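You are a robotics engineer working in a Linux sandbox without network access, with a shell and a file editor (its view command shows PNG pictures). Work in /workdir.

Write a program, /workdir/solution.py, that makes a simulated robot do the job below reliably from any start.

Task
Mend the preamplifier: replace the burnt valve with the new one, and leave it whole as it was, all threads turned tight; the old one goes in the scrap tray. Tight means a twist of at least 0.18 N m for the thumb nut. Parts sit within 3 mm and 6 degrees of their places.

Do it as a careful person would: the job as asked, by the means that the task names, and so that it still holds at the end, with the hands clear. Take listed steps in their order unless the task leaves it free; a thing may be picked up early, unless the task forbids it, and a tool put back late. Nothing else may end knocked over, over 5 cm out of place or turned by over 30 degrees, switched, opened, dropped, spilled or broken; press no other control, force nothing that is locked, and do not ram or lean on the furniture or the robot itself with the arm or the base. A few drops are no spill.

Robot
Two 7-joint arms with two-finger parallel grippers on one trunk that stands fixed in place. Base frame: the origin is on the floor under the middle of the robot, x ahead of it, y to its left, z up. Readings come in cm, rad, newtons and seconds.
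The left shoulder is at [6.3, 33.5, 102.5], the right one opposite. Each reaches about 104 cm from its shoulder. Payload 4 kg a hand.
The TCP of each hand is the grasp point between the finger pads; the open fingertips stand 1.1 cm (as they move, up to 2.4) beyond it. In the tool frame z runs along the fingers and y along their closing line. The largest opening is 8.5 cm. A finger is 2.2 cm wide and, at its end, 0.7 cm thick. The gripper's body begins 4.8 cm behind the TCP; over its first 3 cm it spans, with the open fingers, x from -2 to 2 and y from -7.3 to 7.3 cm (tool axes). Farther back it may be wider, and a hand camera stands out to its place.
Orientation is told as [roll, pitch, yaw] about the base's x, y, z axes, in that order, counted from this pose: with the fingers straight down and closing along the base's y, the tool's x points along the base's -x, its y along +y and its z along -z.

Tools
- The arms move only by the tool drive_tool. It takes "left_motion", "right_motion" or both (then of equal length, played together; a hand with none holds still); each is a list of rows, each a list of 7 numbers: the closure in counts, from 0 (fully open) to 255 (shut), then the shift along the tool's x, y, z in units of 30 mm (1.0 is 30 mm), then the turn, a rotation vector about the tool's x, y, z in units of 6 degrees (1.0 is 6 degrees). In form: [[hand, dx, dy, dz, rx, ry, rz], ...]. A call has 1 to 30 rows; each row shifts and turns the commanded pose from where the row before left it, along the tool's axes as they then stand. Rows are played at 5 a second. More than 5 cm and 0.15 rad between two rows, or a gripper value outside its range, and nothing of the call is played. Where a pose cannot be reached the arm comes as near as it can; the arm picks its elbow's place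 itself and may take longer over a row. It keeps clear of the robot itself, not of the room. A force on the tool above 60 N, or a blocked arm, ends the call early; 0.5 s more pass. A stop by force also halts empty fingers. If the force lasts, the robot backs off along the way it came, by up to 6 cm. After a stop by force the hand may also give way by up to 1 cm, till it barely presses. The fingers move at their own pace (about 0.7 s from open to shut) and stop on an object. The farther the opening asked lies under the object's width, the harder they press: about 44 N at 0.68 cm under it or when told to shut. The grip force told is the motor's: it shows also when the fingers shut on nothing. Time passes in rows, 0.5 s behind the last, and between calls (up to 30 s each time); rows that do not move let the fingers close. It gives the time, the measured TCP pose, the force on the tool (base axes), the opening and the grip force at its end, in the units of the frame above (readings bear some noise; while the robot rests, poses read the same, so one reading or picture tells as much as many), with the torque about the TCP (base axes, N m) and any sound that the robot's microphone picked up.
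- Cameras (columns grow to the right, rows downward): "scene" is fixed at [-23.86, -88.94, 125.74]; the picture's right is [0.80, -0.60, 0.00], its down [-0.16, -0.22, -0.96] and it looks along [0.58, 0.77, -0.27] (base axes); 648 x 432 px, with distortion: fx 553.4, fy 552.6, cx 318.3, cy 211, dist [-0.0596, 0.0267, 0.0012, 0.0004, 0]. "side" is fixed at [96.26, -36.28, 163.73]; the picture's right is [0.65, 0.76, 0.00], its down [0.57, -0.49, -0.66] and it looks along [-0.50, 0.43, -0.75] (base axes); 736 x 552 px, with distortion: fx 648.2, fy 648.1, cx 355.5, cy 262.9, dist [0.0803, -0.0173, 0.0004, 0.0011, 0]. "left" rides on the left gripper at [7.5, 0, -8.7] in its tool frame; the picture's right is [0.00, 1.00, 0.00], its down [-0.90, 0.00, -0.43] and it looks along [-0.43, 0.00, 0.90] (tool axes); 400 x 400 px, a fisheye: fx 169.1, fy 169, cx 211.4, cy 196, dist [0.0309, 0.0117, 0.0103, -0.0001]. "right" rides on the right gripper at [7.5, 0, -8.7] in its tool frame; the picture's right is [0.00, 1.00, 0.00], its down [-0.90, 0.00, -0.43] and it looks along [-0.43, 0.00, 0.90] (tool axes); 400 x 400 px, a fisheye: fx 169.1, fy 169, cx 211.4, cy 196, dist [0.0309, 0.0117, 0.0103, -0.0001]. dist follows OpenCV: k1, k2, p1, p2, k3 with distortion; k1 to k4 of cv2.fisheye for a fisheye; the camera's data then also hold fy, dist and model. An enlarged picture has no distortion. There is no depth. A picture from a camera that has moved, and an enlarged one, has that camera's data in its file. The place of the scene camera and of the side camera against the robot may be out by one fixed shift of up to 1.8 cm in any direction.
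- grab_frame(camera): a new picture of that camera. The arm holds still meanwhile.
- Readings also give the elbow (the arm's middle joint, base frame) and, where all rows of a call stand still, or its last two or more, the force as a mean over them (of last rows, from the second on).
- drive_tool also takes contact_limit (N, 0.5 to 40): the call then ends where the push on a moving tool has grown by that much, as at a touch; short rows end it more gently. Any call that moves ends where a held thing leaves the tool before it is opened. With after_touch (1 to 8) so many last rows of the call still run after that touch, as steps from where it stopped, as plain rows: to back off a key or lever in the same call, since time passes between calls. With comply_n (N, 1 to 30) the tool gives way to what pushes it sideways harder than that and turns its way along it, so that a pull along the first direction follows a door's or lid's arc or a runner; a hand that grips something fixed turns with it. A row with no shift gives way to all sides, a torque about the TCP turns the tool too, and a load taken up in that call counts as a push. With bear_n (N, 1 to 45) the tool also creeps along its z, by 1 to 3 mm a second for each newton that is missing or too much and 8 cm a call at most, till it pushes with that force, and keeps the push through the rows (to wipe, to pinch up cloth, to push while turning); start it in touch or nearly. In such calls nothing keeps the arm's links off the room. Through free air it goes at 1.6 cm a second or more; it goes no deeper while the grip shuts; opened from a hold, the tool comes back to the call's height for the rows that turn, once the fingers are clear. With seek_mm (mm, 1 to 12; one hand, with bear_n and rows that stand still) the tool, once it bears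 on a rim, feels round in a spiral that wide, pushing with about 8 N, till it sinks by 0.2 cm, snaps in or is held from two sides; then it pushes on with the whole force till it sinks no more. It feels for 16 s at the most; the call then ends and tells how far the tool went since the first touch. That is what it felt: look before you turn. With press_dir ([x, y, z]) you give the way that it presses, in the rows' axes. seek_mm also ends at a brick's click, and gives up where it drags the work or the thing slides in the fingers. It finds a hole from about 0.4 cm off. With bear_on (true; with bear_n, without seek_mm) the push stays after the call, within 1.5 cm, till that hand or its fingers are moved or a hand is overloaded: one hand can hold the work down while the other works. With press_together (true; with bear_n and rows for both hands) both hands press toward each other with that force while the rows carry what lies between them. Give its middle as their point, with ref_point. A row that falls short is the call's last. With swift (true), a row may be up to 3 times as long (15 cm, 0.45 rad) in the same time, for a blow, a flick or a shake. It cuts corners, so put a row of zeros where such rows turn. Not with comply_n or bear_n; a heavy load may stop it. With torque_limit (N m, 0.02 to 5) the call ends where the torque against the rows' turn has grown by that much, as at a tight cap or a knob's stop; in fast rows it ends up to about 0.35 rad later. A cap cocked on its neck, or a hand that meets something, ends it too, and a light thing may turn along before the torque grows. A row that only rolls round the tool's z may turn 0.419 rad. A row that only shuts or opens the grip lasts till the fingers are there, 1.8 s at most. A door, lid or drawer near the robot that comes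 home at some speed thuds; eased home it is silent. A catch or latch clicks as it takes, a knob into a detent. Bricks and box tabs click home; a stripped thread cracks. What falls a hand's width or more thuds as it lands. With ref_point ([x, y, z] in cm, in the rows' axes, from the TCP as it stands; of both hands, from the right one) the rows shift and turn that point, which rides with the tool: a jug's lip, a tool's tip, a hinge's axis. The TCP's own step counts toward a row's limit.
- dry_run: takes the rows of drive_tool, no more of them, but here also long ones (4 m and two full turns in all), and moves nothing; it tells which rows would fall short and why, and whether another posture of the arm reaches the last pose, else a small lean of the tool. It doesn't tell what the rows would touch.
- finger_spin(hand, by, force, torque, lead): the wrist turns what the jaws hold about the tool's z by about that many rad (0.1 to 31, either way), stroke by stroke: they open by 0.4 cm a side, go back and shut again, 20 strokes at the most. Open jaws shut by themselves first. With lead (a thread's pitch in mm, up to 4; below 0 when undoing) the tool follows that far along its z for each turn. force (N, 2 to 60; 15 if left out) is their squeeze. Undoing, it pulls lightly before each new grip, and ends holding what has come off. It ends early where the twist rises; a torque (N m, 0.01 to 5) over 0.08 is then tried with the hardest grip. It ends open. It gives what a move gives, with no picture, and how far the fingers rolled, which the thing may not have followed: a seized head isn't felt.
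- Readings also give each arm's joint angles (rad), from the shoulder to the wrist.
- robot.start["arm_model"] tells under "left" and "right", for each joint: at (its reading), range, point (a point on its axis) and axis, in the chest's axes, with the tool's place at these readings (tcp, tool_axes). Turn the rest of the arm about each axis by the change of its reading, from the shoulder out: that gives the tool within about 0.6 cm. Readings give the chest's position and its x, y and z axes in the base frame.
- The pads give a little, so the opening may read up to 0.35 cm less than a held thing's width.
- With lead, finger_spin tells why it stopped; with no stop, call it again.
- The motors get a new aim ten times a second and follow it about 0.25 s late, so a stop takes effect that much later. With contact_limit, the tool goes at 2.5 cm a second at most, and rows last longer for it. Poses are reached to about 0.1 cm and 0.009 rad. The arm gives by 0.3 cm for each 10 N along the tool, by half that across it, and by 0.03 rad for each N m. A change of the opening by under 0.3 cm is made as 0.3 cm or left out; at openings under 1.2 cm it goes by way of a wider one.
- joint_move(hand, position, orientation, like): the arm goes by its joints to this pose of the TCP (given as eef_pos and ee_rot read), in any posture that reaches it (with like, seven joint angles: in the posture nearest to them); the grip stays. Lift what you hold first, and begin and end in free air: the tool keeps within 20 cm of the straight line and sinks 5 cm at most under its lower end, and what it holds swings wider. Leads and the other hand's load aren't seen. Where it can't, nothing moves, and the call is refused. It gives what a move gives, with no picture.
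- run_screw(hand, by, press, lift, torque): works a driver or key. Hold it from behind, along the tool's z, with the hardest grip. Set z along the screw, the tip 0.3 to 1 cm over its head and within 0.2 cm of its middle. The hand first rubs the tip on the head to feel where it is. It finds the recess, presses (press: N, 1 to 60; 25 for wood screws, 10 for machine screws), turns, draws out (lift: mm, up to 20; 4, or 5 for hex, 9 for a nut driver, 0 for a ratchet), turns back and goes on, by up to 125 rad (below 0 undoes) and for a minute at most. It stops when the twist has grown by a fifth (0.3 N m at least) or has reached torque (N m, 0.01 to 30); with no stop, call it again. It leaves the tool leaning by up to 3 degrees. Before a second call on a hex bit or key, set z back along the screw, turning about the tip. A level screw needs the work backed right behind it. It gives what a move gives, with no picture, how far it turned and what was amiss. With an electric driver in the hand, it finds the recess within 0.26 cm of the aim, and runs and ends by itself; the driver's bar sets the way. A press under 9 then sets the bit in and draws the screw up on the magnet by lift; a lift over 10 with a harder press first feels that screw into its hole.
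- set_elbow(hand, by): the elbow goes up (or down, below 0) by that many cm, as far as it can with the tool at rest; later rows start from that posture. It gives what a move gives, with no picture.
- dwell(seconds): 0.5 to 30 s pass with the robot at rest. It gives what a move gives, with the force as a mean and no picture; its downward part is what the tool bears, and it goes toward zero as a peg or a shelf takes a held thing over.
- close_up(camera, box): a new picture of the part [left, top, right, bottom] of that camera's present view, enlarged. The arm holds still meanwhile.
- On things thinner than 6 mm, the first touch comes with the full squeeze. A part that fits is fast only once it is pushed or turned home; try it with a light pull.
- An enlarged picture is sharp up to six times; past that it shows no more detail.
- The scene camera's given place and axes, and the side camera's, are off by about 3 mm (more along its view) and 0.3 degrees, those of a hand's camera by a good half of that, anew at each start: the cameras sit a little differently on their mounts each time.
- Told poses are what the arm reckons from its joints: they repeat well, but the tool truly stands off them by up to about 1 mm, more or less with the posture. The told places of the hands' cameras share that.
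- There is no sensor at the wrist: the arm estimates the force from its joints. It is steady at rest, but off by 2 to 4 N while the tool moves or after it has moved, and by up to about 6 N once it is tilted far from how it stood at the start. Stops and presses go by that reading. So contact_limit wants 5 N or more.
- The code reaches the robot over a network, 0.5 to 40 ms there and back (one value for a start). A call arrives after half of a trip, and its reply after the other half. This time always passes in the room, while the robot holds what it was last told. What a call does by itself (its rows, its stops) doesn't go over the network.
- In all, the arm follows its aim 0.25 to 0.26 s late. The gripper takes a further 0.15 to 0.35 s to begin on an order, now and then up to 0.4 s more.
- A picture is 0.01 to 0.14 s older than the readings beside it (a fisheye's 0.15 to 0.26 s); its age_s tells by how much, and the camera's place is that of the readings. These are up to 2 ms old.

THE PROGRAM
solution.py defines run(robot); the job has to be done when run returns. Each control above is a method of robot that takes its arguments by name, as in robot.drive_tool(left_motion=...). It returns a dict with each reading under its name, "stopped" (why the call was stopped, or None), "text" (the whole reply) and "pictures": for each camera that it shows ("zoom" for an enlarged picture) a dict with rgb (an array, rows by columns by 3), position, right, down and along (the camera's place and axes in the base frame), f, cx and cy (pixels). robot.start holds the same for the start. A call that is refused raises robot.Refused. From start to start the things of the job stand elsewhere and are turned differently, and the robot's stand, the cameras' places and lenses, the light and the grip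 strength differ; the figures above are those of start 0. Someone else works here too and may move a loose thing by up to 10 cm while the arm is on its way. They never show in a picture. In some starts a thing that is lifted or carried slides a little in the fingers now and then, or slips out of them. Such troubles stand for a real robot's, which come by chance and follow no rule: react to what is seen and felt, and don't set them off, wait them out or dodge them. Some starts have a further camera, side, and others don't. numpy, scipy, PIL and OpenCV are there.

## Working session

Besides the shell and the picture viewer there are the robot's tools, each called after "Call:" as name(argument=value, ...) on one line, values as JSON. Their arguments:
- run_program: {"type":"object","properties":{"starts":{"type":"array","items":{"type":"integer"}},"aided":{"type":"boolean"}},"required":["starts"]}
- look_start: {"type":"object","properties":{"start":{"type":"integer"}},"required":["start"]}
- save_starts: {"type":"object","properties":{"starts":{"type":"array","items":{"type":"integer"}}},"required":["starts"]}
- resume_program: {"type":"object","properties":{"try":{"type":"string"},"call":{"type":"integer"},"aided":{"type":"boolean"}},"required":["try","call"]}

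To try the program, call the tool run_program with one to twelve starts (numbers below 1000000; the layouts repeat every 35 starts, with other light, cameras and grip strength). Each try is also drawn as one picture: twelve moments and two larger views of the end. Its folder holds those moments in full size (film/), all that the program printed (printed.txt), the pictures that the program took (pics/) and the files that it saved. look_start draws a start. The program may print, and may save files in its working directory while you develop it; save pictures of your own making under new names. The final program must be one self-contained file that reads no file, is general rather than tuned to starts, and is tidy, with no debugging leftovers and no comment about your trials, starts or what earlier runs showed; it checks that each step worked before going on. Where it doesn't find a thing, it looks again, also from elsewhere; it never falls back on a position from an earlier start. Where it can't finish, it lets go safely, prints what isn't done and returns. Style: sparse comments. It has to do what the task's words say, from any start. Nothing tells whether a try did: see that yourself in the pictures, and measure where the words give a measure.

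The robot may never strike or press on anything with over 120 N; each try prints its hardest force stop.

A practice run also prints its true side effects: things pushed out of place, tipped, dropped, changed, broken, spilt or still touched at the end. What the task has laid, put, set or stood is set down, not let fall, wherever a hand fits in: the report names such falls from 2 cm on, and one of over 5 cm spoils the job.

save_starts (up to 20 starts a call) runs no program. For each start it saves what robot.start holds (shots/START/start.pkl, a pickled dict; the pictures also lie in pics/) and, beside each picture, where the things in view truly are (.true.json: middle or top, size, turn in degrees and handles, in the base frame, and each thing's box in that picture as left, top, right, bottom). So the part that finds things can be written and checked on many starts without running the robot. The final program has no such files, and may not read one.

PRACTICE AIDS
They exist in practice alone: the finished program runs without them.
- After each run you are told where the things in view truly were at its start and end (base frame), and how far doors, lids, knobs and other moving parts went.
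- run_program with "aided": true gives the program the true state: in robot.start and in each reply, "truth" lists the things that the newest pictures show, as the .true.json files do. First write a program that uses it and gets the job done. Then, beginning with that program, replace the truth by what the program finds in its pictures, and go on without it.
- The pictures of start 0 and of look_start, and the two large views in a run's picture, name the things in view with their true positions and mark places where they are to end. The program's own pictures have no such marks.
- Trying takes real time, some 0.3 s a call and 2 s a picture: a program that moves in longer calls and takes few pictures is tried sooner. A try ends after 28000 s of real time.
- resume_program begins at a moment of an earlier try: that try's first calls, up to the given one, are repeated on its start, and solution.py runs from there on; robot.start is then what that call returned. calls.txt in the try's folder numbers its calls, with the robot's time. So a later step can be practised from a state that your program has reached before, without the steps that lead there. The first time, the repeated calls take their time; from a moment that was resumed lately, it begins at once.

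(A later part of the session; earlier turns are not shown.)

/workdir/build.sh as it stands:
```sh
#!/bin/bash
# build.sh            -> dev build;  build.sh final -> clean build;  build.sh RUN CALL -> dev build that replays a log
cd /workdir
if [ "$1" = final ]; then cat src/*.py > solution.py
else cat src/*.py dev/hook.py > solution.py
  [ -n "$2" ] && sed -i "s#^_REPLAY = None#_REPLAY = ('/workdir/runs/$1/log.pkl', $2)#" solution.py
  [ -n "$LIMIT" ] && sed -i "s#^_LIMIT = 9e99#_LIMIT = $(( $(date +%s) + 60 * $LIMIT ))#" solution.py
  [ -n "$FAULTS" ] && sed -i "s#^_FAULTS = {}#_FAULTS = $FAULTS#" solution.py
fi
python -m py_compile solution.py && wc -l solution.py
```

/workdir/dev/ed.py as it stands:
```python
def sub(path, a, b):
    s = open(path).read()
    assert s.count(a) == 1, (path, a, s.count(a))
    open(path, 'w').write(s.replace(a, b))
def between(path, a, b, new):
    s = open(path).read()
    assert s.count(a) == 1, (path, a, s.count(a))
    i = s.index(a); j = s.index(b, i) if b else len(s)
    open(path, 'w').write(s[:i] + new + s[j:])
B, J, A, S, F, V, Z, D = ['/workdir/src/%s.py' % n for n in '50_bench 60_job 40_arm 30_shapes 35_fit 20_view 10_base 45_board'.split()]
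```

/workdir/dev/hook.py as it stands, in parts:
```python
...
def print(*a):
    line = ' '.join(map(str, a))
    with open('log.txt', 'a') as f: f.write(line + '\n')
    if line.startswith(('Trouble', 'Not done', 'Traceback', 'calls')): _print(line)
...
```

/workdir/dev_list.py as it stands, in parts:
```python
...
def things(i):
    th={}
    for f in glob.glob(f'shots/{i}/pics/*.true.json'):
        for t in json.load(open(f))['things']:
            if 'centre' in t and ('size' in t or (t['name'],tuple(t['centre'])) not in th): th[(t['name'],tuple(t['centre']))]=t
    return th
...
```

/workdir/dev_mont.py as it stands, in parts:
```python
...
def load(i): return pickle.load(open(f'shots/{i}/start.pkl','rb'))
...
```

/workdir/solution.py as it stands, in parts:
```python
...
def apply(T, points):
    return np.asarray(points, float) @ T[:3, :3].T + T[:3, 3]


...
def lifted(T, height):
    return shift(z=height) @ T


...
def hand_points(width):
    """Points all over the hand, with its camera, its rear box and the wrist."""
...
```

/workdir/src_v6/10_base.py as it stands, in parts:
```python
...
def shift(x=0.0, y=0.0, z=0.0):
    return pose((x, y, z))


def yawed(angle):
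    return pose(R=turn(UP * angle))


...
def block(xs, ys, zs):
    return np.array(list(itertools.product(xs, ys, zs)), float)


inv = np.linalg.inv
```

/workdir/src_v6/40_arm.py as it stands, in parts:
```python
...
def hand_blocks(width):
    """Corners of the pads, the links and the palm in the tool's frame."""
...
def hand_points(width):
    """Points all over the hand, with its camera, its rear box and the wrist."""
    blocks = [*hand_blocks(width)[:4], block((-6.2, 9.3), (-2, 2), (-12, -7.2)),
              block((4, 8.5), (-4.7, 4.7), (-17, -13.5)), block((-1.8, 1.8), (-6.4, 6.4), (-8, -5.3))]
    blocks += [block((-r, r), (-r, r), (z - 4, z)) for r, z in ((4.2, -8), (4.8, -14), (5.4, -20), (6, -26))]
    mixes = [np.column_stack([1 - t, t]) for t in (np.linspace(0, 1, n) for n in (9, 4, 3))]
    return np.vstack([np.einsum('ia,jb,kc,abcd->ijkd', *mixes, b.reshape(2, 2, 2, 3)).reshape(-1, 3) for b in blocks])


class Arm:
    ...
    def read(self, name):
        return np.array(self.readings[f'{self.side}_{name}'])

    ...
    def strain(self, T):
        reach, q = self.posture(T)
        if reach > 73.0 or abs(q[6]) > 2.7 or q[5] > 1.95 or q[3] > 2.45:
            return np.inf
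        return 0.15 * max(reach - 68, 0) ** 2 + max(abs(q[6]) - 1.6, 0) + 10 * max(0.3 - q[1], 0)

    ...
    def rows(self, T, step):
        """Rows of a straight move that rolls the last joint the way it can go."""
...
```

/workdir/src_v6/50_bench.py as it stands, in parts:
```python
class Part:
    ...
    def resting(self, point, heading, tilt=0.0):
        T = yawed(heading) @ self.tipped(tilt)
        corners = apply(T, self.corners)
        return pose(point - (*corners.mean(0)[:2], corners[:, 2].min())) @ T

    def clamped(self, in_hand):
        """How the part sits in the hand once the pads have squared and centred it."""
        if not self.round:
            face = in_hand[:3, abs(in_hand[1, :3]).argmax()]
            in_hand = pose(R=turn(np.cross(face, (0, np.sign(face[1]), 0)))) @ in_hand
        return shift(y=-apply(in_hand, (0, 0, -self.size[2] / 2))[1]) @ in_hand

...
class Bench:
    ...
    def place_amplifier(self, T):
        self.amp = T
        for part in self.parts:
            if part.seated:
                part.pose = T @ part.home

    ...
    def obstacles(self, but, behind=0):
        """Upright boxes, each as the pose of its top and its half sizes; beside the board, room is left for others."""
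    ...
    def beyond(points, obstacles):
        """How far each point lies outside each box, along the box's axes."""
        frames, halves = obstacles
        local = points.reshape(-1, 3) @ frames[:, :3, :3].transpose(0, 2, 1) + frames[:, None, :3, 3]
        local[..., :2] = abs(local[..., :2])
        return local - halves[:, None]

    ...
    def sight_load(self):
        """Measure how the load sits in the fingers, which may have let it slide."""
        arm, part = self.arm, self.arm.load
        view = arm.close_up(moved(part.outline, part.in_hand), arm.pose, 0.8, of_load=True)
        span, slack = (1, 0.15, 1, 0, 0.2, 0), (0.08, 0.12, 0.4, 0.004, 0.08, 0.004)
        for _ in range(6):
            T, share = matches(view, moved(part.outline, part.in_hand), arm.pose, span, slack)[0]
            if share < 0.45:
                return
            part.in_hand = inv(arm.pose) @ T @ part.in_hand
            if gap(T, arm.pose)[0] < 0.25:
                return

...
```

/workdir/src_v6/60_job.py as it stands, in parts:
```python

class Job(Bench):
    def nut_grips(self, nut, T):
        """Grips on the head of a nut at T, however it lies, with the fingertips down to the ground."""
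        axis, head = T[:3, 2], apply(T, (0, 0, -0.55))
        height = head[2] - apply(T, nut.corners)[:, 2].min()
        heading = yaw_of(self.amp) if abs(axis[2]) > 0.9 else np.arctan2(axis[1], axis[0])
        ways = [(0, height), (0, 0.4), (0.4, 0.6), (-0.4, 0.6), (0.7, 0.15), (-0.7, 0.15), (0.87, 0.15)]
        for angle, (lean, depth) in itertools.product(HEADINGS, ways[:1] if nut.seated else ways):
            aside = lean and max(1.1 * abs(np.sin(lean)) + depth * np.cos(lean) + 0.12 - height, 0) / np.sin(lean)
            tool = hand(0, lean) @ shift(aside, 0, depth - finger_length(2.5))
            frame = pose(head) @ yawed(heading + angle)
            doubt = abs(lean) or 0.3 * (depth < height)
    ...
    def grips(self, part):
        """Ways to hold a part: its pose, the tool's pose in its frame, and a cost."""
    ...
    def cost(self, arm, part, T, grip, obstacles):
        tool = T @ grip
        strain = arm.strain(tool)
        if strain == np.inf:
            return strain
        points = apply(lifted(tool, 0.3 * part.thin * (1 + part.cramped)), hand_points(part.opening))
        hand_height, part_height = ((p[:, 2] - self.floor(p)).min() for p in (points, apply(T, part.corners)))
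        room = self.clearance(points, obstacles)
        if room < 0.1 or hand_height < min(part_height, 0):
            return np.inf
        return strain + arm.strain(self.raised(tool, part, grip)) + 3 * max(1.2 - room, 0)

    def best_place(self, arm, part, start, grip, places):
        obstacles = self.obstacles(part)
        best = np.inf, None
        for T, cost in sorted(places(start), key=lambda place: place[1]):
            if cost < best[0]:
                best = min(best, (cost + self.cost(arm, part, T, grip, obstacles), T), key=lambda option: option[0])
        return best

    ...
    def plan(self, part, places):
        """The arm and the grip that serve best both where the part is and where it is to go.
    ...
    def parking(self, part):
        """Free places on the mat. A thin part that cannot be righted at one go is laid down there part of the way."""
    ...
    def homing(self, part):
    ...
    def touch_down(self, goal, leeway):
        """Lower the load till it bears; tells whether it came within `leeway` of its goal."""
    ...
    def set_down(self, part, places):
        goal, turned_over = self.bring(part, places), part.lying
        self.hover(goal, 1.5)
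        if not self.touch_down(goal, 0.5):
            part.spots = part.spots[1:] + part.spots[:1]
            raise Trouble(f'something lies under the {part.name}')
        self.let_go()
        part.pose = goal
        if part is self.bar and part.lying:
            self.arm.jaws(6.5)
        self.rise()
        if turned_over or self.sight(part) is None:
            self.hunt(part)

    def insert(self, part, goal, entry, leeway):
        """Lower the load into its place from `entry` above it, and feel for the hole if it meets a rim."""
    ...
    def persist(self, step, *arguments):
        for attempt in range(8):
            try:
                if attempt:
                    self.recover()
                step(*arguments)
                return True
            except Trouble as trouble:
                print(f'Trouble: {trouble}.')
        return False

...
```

View /workdir/dev/v.png

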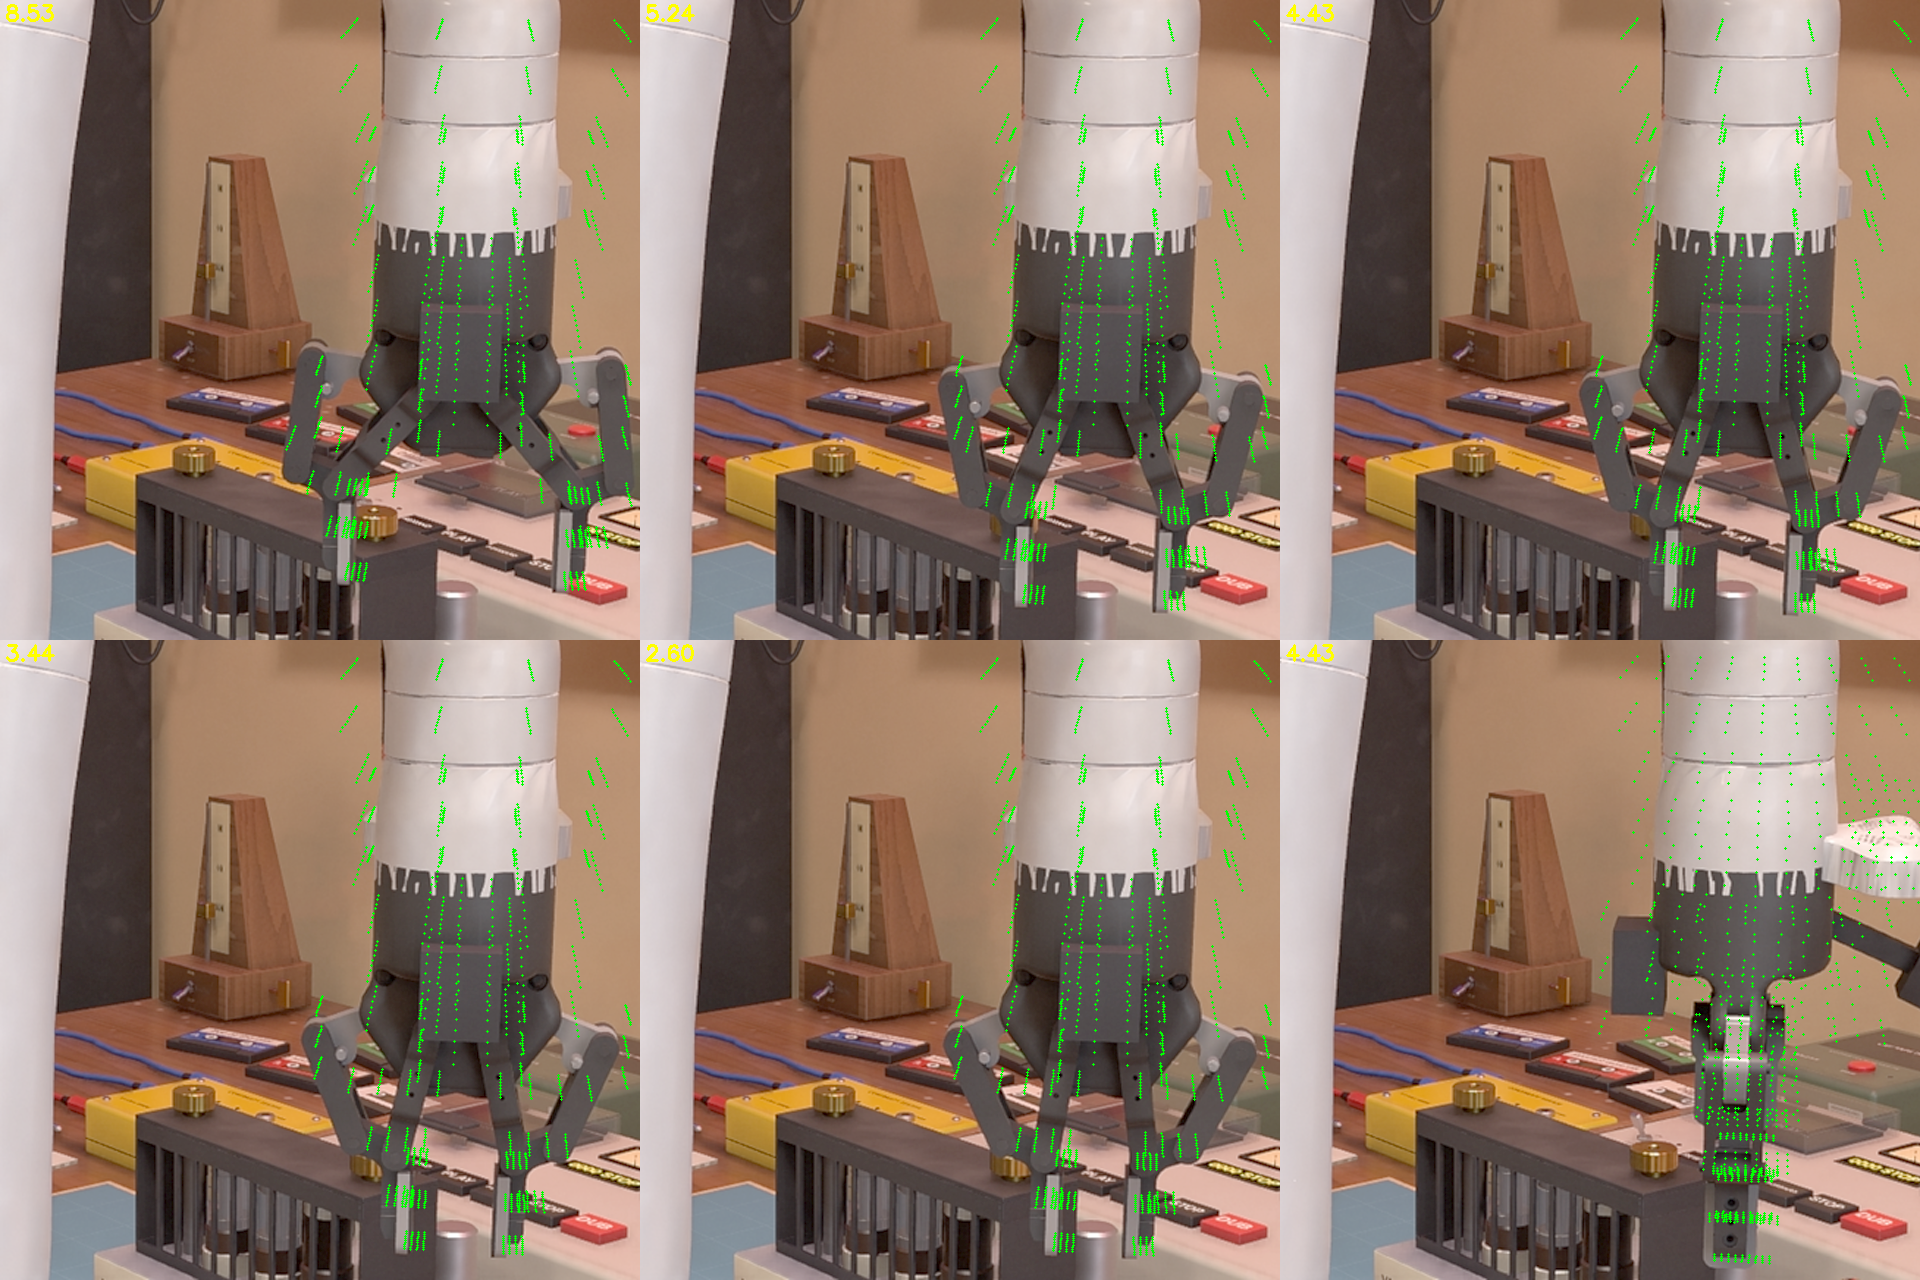

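```bash
cd /workdir && python - <<'E'
exec(open('dev/ed.py').read())
sub(A, '''    """Points all over the hand, with its camera, its rear box and the wrist."""
    blocks = [*hand_blocks(width)[:4], block((-6.2, 9.3), (-2, 2), (-12, -7.2)),
              block((4, 8.5), (-4.7, 4.7), (-17, -13.5)), block((-1.8, 1.8), (-6.4, 6.4), (-8, -5.3))]
''', '''    """Points all over the hand, with its knuckles, its camera, its rear box and the wrist."""
    knuckle = 6.05 + width / 6
    blocks = [*hand_blocks(width)[:4], block((-1.6, 1.6), (-knuckle, knuckle), (-8.5, -5.3)),
              block((-6.2, 9.3), (-2, 2), (-12, -7.2)), block((4, 8.5), (-4.7, 4.7), (-17, -13.5))]
''')
sub(B, "(0.08, 0.12, 0.4, 0.004, 0.08, 0.004)", "(0.5, 0.12, 0.4, 0.004, 0.08, 0.004)")
E
cat dev/t6.py; ls shots | tr '\n' ' '; python - <<'E'
import json,glob
for f in glob.glob('/workdir/shots/4/pics/*scene*.true.json')+glob.glob('/workdir/shots/4/*scene*.true.json'):
    for t in json.load(open(f)): print({k:t[k] for k in t if k in('name','centre','yaw')})
E
```

```text
# planner check over all layouts, with true places
exec(open('dev/lib.py').read())
sys.path.insert(0,'.'); from dev_list import things
class R: pass
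for i in [int(a) for a in sys.argv[1:]] or range(35):
    r=R(); r.start=pickle.load(open(f'shots/{i}/start.pkl','rb')); ch=[t for k,t in things(i).items() if k[0]=='preamplifier chassis'][0]
    j=Job(r); A=shift(*ch['centre'][:2],76.9)@yawed(np.radians(ch['yaw']))@shift(y=-1.9)
    j.place_amplifier(A); j.board=A; j.new.pose, j.tray.pose = A @ shift(17.5, 6.4, 7.9), A @ shift(27.2, -1.6, 3.0)
    for a in j.arms: a.calibrated=np.hypot(*(A[:3,3]-a.shoulder)[:2])<84
    j.burnt=j.valves[2]; j.new.home=j.burnt.home; out='%d %s'%(i,''.join(a.side[0] for a in j.arms if a.calibrated)); t=time.time()
    for p,kind in [(j.nuts[0],'p'),(j.nuts[1],'p'),(j.cage,'p'),(j.bar,'p'),(j.burnt,'s'),(j.new,'h'),(j.bar,'h'),(j.cage,'h'),(j.nuts[0],'h'),(j.nuts[1],'h')]:
        pl={'p':j.parking,'h':j.homing,'s':lambda p:j.scrapping}[kind](p)
        try: arm,start,grip=j.plan(p,pl)
        except Trouble as e: out+=' | FAIL '+p.name; continue
        j.arm=arm; c,goal=j.best_place(arm,p,start,grip,pl); c0=j.cost(arm,p,start,grip,j.obstacles(p))
        t0,t1=inv(A)@start@grip,inv(A)@goal@grip; hd=lambda T:round(np.degrees(np.arctan2(T[1,0],T[0,0])))
        out+=' |%s %d>%d'%(arm.side[0],hd(t0),hd(t1))+(' L%d'%np.degrees(np.arcsin(t1[2,0])) if abs(t1[2,0])>.01 else '')+(' @%d'%round(t1[0,3]) if kind=='p' and p.round else '')+(' c%.0f'%(c+c0) if c+c0>7 else '')
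        p.pose=goal if kind!='s' else j.tray.pose @ shift(3.9, 0, -1.0) @ pitched(np.pi / 2)
    print(out,round(time.time()-t,1))
0 1 10 1003 11 12 13 14 15 16 17 18 19 2 20 2013 21 22 23 24 25 26 27 28 29 3 30 31 32 33 34 35 4 49 5 500018 53 6 7 8 88 9 {}
{}
```

```bash
cd /workdir && python - <<'E'
exec(open('dev/ed.py').read())
sub(J, '''class Job(Bench):
''', '''class Job(Bench):
    latitude = 0.0  # how far short of the mat a load may be let go; it grows while a step keeps failing

''')
sub(J, '''        points = apply(lifted(tool, 0.3 * part.thin * (1 + part.cramped)), hand_points(part.opening))
''', '''        lift = 0.3 * part.thin * (1 + part.cramped) + self.latitude * (arm.load is part)
        points = apply(lifted(tool, lift), hand_points(part.opening))
''')
sub(J, "if not self.touch_down(goal, 0.5):\n            part.spots", "if not self.touch_down(goal, 0.5 + self.latitude):\n            part.spots")
sub(J, '''        for attempt in range(8):
            try:
''', '''        for attempt in range(10):
            self.latitude = min(0.25 * attempt, 1.0)
            try:
''')
E
./build.sh final; python dev/t6.py > /tmp/t6_new.txt; cp solution.py /tmp/new.py; cat src_v6/*.py > solution.py; python dev/t6.py > /tmp/t6_old.txt; cp /tmp/new.py solution.py; head -3 dev/lib.py; diff <(sed 's/ [0-9.]*$//' /tmp/t6_old.txt) <(sed 's/ [0-9.]*$//' /tmp/t6_new.txt)
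```

```text
1530 solution.py
import pickle,sys,glob,time
for _f in sorted(glob.glob('/workdir/src/*.py')): exec(compile(open(_f).read(),_f,'exec'))
def overlay(view,outline,T,label='',size=500):
```

```bash
cd /workdir && diff -r src_v6 src; sed 's#/workdir/src/#/workdir/src_v6/#' dev/lib.py > /tmp/lib_old.py; sed "s#dev/lib.py#/tmp/lib_old.py#" dev/t6.py > /tmp/t6_old.py; python /tmp/t6_old.py > /tmp/t6_old.txt; grep -c FAIL /tmp/t6_new.txt; wc -l /tmp/t6_*.txt; diff <(sed 's/ [0-9.]*$//' /tmp/t6_old.txt) <(sed 's/ [0-9.]*$//' /tmp/t6_new.txt)
```

```text
diff -r src_v6/40_arm.py src/40_arm.py
18,20c18,21
<     """Points all over the hand, with its camera, its rear box and the wrist."""
<     blocks = [*hand_blocks(width)[:4], block((-6.2, 9.3), (-2, 2), (-12, -7.2)),
<               block((4, 8.5), (-4.7, 4.7), (-17, -13.5)), block((-1.8, 1.8), (-6.4, 6.4), (-8, -5.3))]
---
>     """Points all over the hand, with its knuckles, its camera, its rear box and the wrist."""
>     knuckle = 6.05 + width / 6
>     blocks = [*hand_blocks(width)[:4], block((-1.6, 1.6), (-knuckle, knuckle), (-8.5, -5.3)),
>               block((-6.2, 9.3), (-2, 2), (-12, -7.2)), block((4, 8.5), (-4.7, 4.7), (-17, -13.5))]
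diff -r src_v6/50_bench.py src/50_bench.py
440c440
<         span, slack = (1, 0.15, 1, 0, 0.2, 0), (0.08, 0.12, 0.4, 0.004, 0.08, 0.004)
---
>         span, slack = (1, 0.15, 1, 0, 0.2, 0), (0.5, 0.12, 0.4, 0.004, 0.08, 0.004)
diff -r src_v6/60_job.py src/60_job.py
3a4,5
>     latitude = 0.0  # how far short of the mat a load may be let go; it grows while a step keeps failing
> 
57c59,60
<         points = apply(lifted(tool, 0.3 * part.thin * (1 + part.cramped)), hand_points(part.opening))
---
>         lift = 0.3 * part.thin * (1 + part.cramped) + self.latitude * (arm.load is part)
>         points = apply(lifted(tool, lift), hand_points(part.opening))
198c201
<         if not self.touch_down(goal, 0.5):
---
>         if not self.touch_down(goal, 0.5 + self.latitude):
373c376,377
<         for attempt in range(8):
---
>         for attempt in range(10):
>             self.latitude = min(0.25 * attempt, 1.0)
0
  35 /tmp/t6_new.txt
  35 /tmp/t6_old.txt
  70 total
19c19
< 18 lr |l 0>60 @-20 |l 0>30 @17 c9 |l 0>0 |l 0>0 L-5 |l 0>17 L49 |l 60>0 L22 c8 |l 0>0 |l 0>0 |l 60>0 |l 30>0 c9
---
> 18 lr |l 0>60 @-20 |l 0>30 @17 c9 |l 0>0 |l 0>0 L-5 |l 0>17 L49 |l 60>0 L22 c8 |l 0>0 L-5 |l 0>0 |l 60>0 |l 30>0 c9
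```

```bash
cd /workdir && nproc && cat > dev/t35.py <<'E'
# righting of fallen nuts, offline
import sys, pickle, glob, time
SRC = sys.argv[1]
for _f in sorted(glob.glob('/workdir/%s/*.py' % SRC)): exec(compile(open(_f).read(), _f, 'exec'))
sys.path.insert(0, '.'); from dev_list import things
from multiprocessing import Pool
class R: pass
def case(n):
    rng = np.random.default_rng(n); i = n % 35
    r = R(); r.start = pickle.load(open(f'shots/{i}/start.pkl', 'rb')); ch = [t for k, t in things(i).items() if k[0] == 'preamplifier chassis'][0]
    j = Job(r); A = shift(*ch['centre'][:2], 76.9) @ yawed(np.radians(ch['yaw'])) @ shift(y=-1.9)
    j.place_amplifier(A); j.board = A; j.new.pose, j.tray.pose = A @ shift(17.5, 6.4, 7.9), A @ shift(27.2, -1.6, 3.0)
    for a in j.arms: a.calibrated = np.hypot(*(A[:3, 3] - a.shoulder)[:2]) < 84
    k = int(rng.integers(2)); nut = j.nuts[k]; nut.seated = False
    while True:
        p = np.array([(2 * k - 1) * rng.uniform(13.4, 20), rng.uniform(-7, 5), 0])
        if np.hypot(p[0] - 17.5, p[1] - 6.4) > 3.6: break
    tilt = rng.choice([0, np.pi / 2, np.pi, 0.75], p=[.3, .2, .35, .15])
    nut.pose = nut.resting(apply(A, p), rng.uniform(0, 6.28), tilt); out = []
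    try:
        for _ in range(6):
            if not nut.lying: break
            pl = j.parking(nut); arm, start, grip = j.plan(nut, pl); j.arm = arm
            c, goal = j.best_place(arm, nut, start, inv(nut.clamped(inv(grip))), pl); nut.pose = goal
            out.append('%d@%d' % (np.degrees(np.arccos(np.clip(goal[2, 2], -1, 1))), (inv(A) @ goal)[0, 3]) + 'c' * nut.cramped)
        if nut.lying: out.append('STUCK')
        else: j.plan(nut, j.homing(nut))
    except Trouble as e: out.append('FAIL')
    return n, i, np.round(p[:2], 1).tolist(), int(np.degrees(tilt)), out
with Pool(int(sys.argv[2])) as P:
    res = P.map(case, range(70))
for r in res:
    if len(r[4]) > 2 or 'FAIL' in r[4]: print(r)
print(SRC, 'regrips', np.bincount([len(r[4]) for r in res]))
E
(OMP_NUM_THREADS=1 timeout 560 python dev/t35.py src 4)
```

```text
2
(3, 3, [15.0, 2.6], 180, ['FAIL'])
(8, 8, [19.9, -3.2], 180, ['90@16', '90@16', '0@17'])
(9, 9, [-15.3, 0.2], 180, ['90@-28', '42@-19', '0@-19'])
(10, 10, [14.8, 2.9], 0, ['FAIL'])
(17, 17, [14.5, -0.3], 90, ['90@16', '90@16', '0@17'])
(22, 22, [14.7, -5.9], 180, ['90@17', '90@16', '0@17'])
(26, 26, [14.9, -6.2], 180, ['90@17', '90@16', '0@17'])
(30, 30, [-16.2, -5.9], 180, ['90@-19', '42@-19', '0@-19'])
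(34, 34, [-19.2, -4.1], 180, ['90@-19', '42@-19', '0@-19'])
(40, 5, [13.8, 1.3], 42, ['FAIL'])
(41, 6, [18.5, -5.5], 180, ['90@17', '90@16', '0@17'])
(43, 8, [13.7, -6.8], 180, ['90@17', '90@16', '0@17'])
(45, 10, [16.9, 2.2], 180, ['90@16', '90@16', '0@16'])
(46, 11, [13.9, -3.7], 180, ['90@16', '90@16', '0@16'])
(48, 13, [-17.3, -0.8], 180, ['90@-29', '42@-29', '0@-28'])
(49, 14, [-17.3, -2.3], 180, ['90@-19', '42@-19', '0@-19'])
(54, 19, [-16.8, -6.0], 180, ['90@-19', '42@-19', '0@-19'])
(61, 26, [-18.5, 1.1], 180, ['90@-19', '42@-19', '0@-19'])
(66, 31, [18.0, -6.1], 180, ['90@17', '90@16', '0@17'])
(68, 33, [-19.0, 1.1], 180, ['90@-19', '42@-19', '0@-19'])
(69, 34, [-16.9, 3.4], 180, ['90@-28', '42@-19', '0@-19'])
src regrips [22 13 17 18]
```

```bash
cd /workdir && (OMP_NUM_THREADS=1 timeout 570 python dev/t35.py src_v6 2)
```

```text
(3, 3, [15.0, 2.6], 180, ['FAIL'])
(8, 8, [19.9, -3.2], 180, ['90@16', '90@16', '0@17'])
(9, 9, [-15.3, 0.2], 180, ['90@-28', '42@-19', '0@-19'])
(10, 10, [14.8, 2.9], 0, ['FAIL'])
(17, 17, [14.5, -0.3], 90, ['90@17', '42@-19', '0@17'])
(22, 22, [14.7, -5.9], 180, ['90@17', '42@17', '0@17'])
(26, 26, [14.9, -6.2], 180, ['90@17', '90@16', '0@17'])
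(30, 30, [-16.2, -5.9], 180, ['90@-19', '42@-19', '0@-19'])
(34, 34, [-19.2, -4.1], 180, ['90@-19', '42@-19', '0@-19'])
(40, 5, [13.8, 1.3], 42, ['FAIL'])
(41, 6, [18.5, -5.5], 180, ['90@17', '90@16', '0@17'])
(43, 8, [13.7, -6.8], 180, ['90@17', '90@16', '0@17'])
(45, 10, [16.9, 2.2], 180, ['90@16', '90@16', '0@16'])
(46, 11, [13.9, -3.7], 180, ['90@16', '42@16', '0@16'])
(48, 13, [-17.3, -0.8], 180, ['90@-29', '42@-29', '0@-28'])
(49, 14, [-17.3, -2.3], 180, ['90@-19', '42@-19', '0@-19'])
(54, 19, [-16.8, -6.0], 180, ['90@-19', '42@-19', '0@-19'])
(61, 26, [-18.5, 1.1], 180, ['90@-19', '42@-19', '0@-19'])
(66, 31, [18.0, -6.1], 180, ['90@17', '90@16', '0@17'])
(68, 33, [-19.0, 1.1], 180, ['90@-19', '42@-19', '0@-19'])
(69, 34, [-16.9, 3.4], 180, ['90@-28', '42@-19', '0@-19'])
src_v6 regrips [22 13 17 18]
```

```bash
cd /workdir && cat > dev/t36.py <<'E'
exec(open('dev/lib.py').read())
sys.path.insert(0, '.'); from dev_list import things
class R: pass
for i, p, tilt in ((3, (15.0, 2.6), np.pi), (10, (14.8, 2.9), 0), (5, (13.8, 1.3), 0.75), (0, (13.5, 0), 0), (0, (13.5, 0), np.pi), (0, (13.7, 4.5), 0), (0,(14.2,7),np.pi)):
    r = R(); r.start = pickle.load(open(f'shots/{i}/start.pkl', 'rb')); ch = [t for k, t in things(i).items() if k[0] == 'preamplifier chassis'][0]
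    j = Job(r); A = shift(*ch['centre'][:2], 76.9) @ yawed(np.radians(ch['yaw'])) @ shift(y=-1.9)
    j.place_amplifier(A); j.board = A; j.new.pose, j.tray.pose = A @ shift(17.5, 6.4, 7.9), A @ shift(27.2, -1.6, 3.0)
    for a in j.arms: a.calibrated = np.hypot(*(A[:3, 3] - a.shoulder)[:2]) < 84
    nut = j.nuts[1]; nut.seated = False; nut.cramped = True
    nut.pose = nut.resting(apply(A, (*p, 0)), 1.0, tilt); rows = []
    for newin in (True, False):
        if not newin: j.new.pose = A @ shift(4.5, 0, 12)
        obs = j.obstacles(nut); rows = []
        for start, grip, extra in j.grips(nut):
            tool = start @ grip; pts = apply(lifted(tool, 0.6), hand_points(nut.opening)); b = j.beyond(pts, obs).max(2)
            k, m = np.unravel_index(b.argmin(), b.shape); st = min(a.strain(tool) for a in j.arms if a.calibrated); t = inv(A) @ tool
            if st < np.inf: rows.append((round(b.min(), 2), int(k), int(m // 108), round(np.degrees(np.arctan2(t[1, 0], t[0, 0]))), round(np.arcsin(t[2, 0]), 2)))
        print(i, p, round(tilt, 1), newin, [tuple(map(float, r)) for r in sorted(set(rows))[::-1][:4]])
E
python dev/t36.py
```

```text
3 (15.0, 2.6) 3.1 True [(-0.08, 19.0, 2.0, -60.0, -0.7), (-0.08, 19.0, 0.0, 120.0, 0.7), (-0.43, 19.0, 1.0, 150.0, 0.87), (-0.5, 0.0, 2.0, 30.0, -0.4)]
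3 (15.0, 2.6) 3.1 False [(0.52, 0.0, 2.0, 30.0, -0.7), (0.52, 0.0, 0.0, -150.0, 0.7), (0.43, 6.0, 1.0, -150.0, 0.87), (0.43, 0.0, 0.0, 0.0, -0.4)]
10 (14.8, 2.9) 0 True [(0.02, 19.0, 2.0, -60.0, -0.7), (0.02, 19.0, 0.0, 120.0, 0.7), (-0.03, 11.0, 5.0, 120.0, 0.87), (-0.52, 19.0, 1.0, 150.0, 0.87)]
10 (14.8, 2.9) 0 False [(0.72, 0.0, 2.0, 30.0, -0.7), (0.72, 0.0, 0.0, -150.0, 0.7), (0.33, 7.0, 4.0, -150.0, 0.87), (0.33, 0.0, 2.0, 30.0, -0.4)]
5 (13.8, 1.3) 0.8 True [(-0.4, 19.0, 3.0, -5.0, -0.7), (-0.4, 19.0, 1.0, 175.0, 0.7), (-0.41, 19.0, 1.0, 175.0, 0.87), (-0.5, 0.0, 2.0, 145.0, 0.87)]
5 (13.8, 1.3) 0.8 False [(0.47, 0.0, 2.0, 175.0, 0.7), (0.17, 12.0, 5.0, 175.0, 0.87), (0.14, 0.0, 0.0, -5.0, -0.4), (0.04, 12.0, 5.0, -5.0, -0.7)]
0 (13.5, 0) 0 True [(-0.34, 19.0, 4.0, 180.0, 0.4), (-0.34, 19.0, 4.0, 0.0, -0.4), (-0.46, 19.0, 4.0, 180.0, 0.87), (-0.47, 0.0, 2.0, 150.0, 0.87)]
0 (13.5, 0) 0 False [(0.57, 0.0, 0.0, 180.0, 0.7), (0.35, 12.0, 5.0, 180.0, 0.87), (0.35, 12.0, 5.0, 0.0, -0.7), (0.12, 0.0, 0.0, 0.0, -0.4)]
0 (13.5, 0) 3.1 True [(-0.62, 19.0, 4.0, 180.0, 0.87), (-0.74, 19.0, 4.0, 180.0, 0.7), (-0.74, 19.0, 4.0, 0.0, -0.7), (-0.84, 0.0, 2.0, 150.0, 0.87)]
0 (13.5, 0) 3.1 False [(0.27, 0.0, 0.0, 180.0, 0.87), (0.11, 0.0, 0.0, 180.0, 0.7), (0.11, 0.0, 0.0, 0.0, -0.7), (-0.84, 0.0, 2.0, 150.0, 0.87)]
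0 (13.7, 4.5) 0 True [(-0.62, 19.0, 3.0, -150.0, 0.7), (-0.62, 19.0, 1.0, 30.0, -0.7), (-0.71, 7.0, 4.0, -150.0, 0.87), (-0.77, 0.0, 2.0, 30.0, -0.4)]
0 (13.7, 4.5) 0 False [(0.77, 0.0, 0.0, 180.0, 0.7), (0.32, 0.0, 0.0, 0.0, -0.4), (-0.03, 12.0, 5.0, 180.0, 0.87), (-0.15, 14.0, 5.0, 180.0, 0.4)]
0 (14.2, 7) 3.1 True [(-0.01, 19.0, 3.0, 180.0, 0.0), (-0.01, 19.0, 1.0, 0.0, 0.0), (-0.1, 19.0, 3.0, 180.0, 0.0), (-0.1, 19.0, 1.0, 0.0, 0.0)]
0 (14.2, 7) 3.1 False [(-0.0, 14.0, 7.0, 180.0, 0.0), (-0.0, 14.0, 7.0, 0.0, 0.0), (-0.13, 7.0, 4.0, 180.0, 0.87), (-0.13, 7.0, 4.0, 180.0, 0.7)]
```

```bash
cd /workdir && ./build.sh final && awk 'length>120' solution.py; python -m pyflakes solution.py 2>/dev/null; md5sum solution.py; grep -n "open(\|pickle\|truth" solution.py
```

```text
1530 solution.py
19083a079137168a9eee3e2e27e15562  solution.py
```

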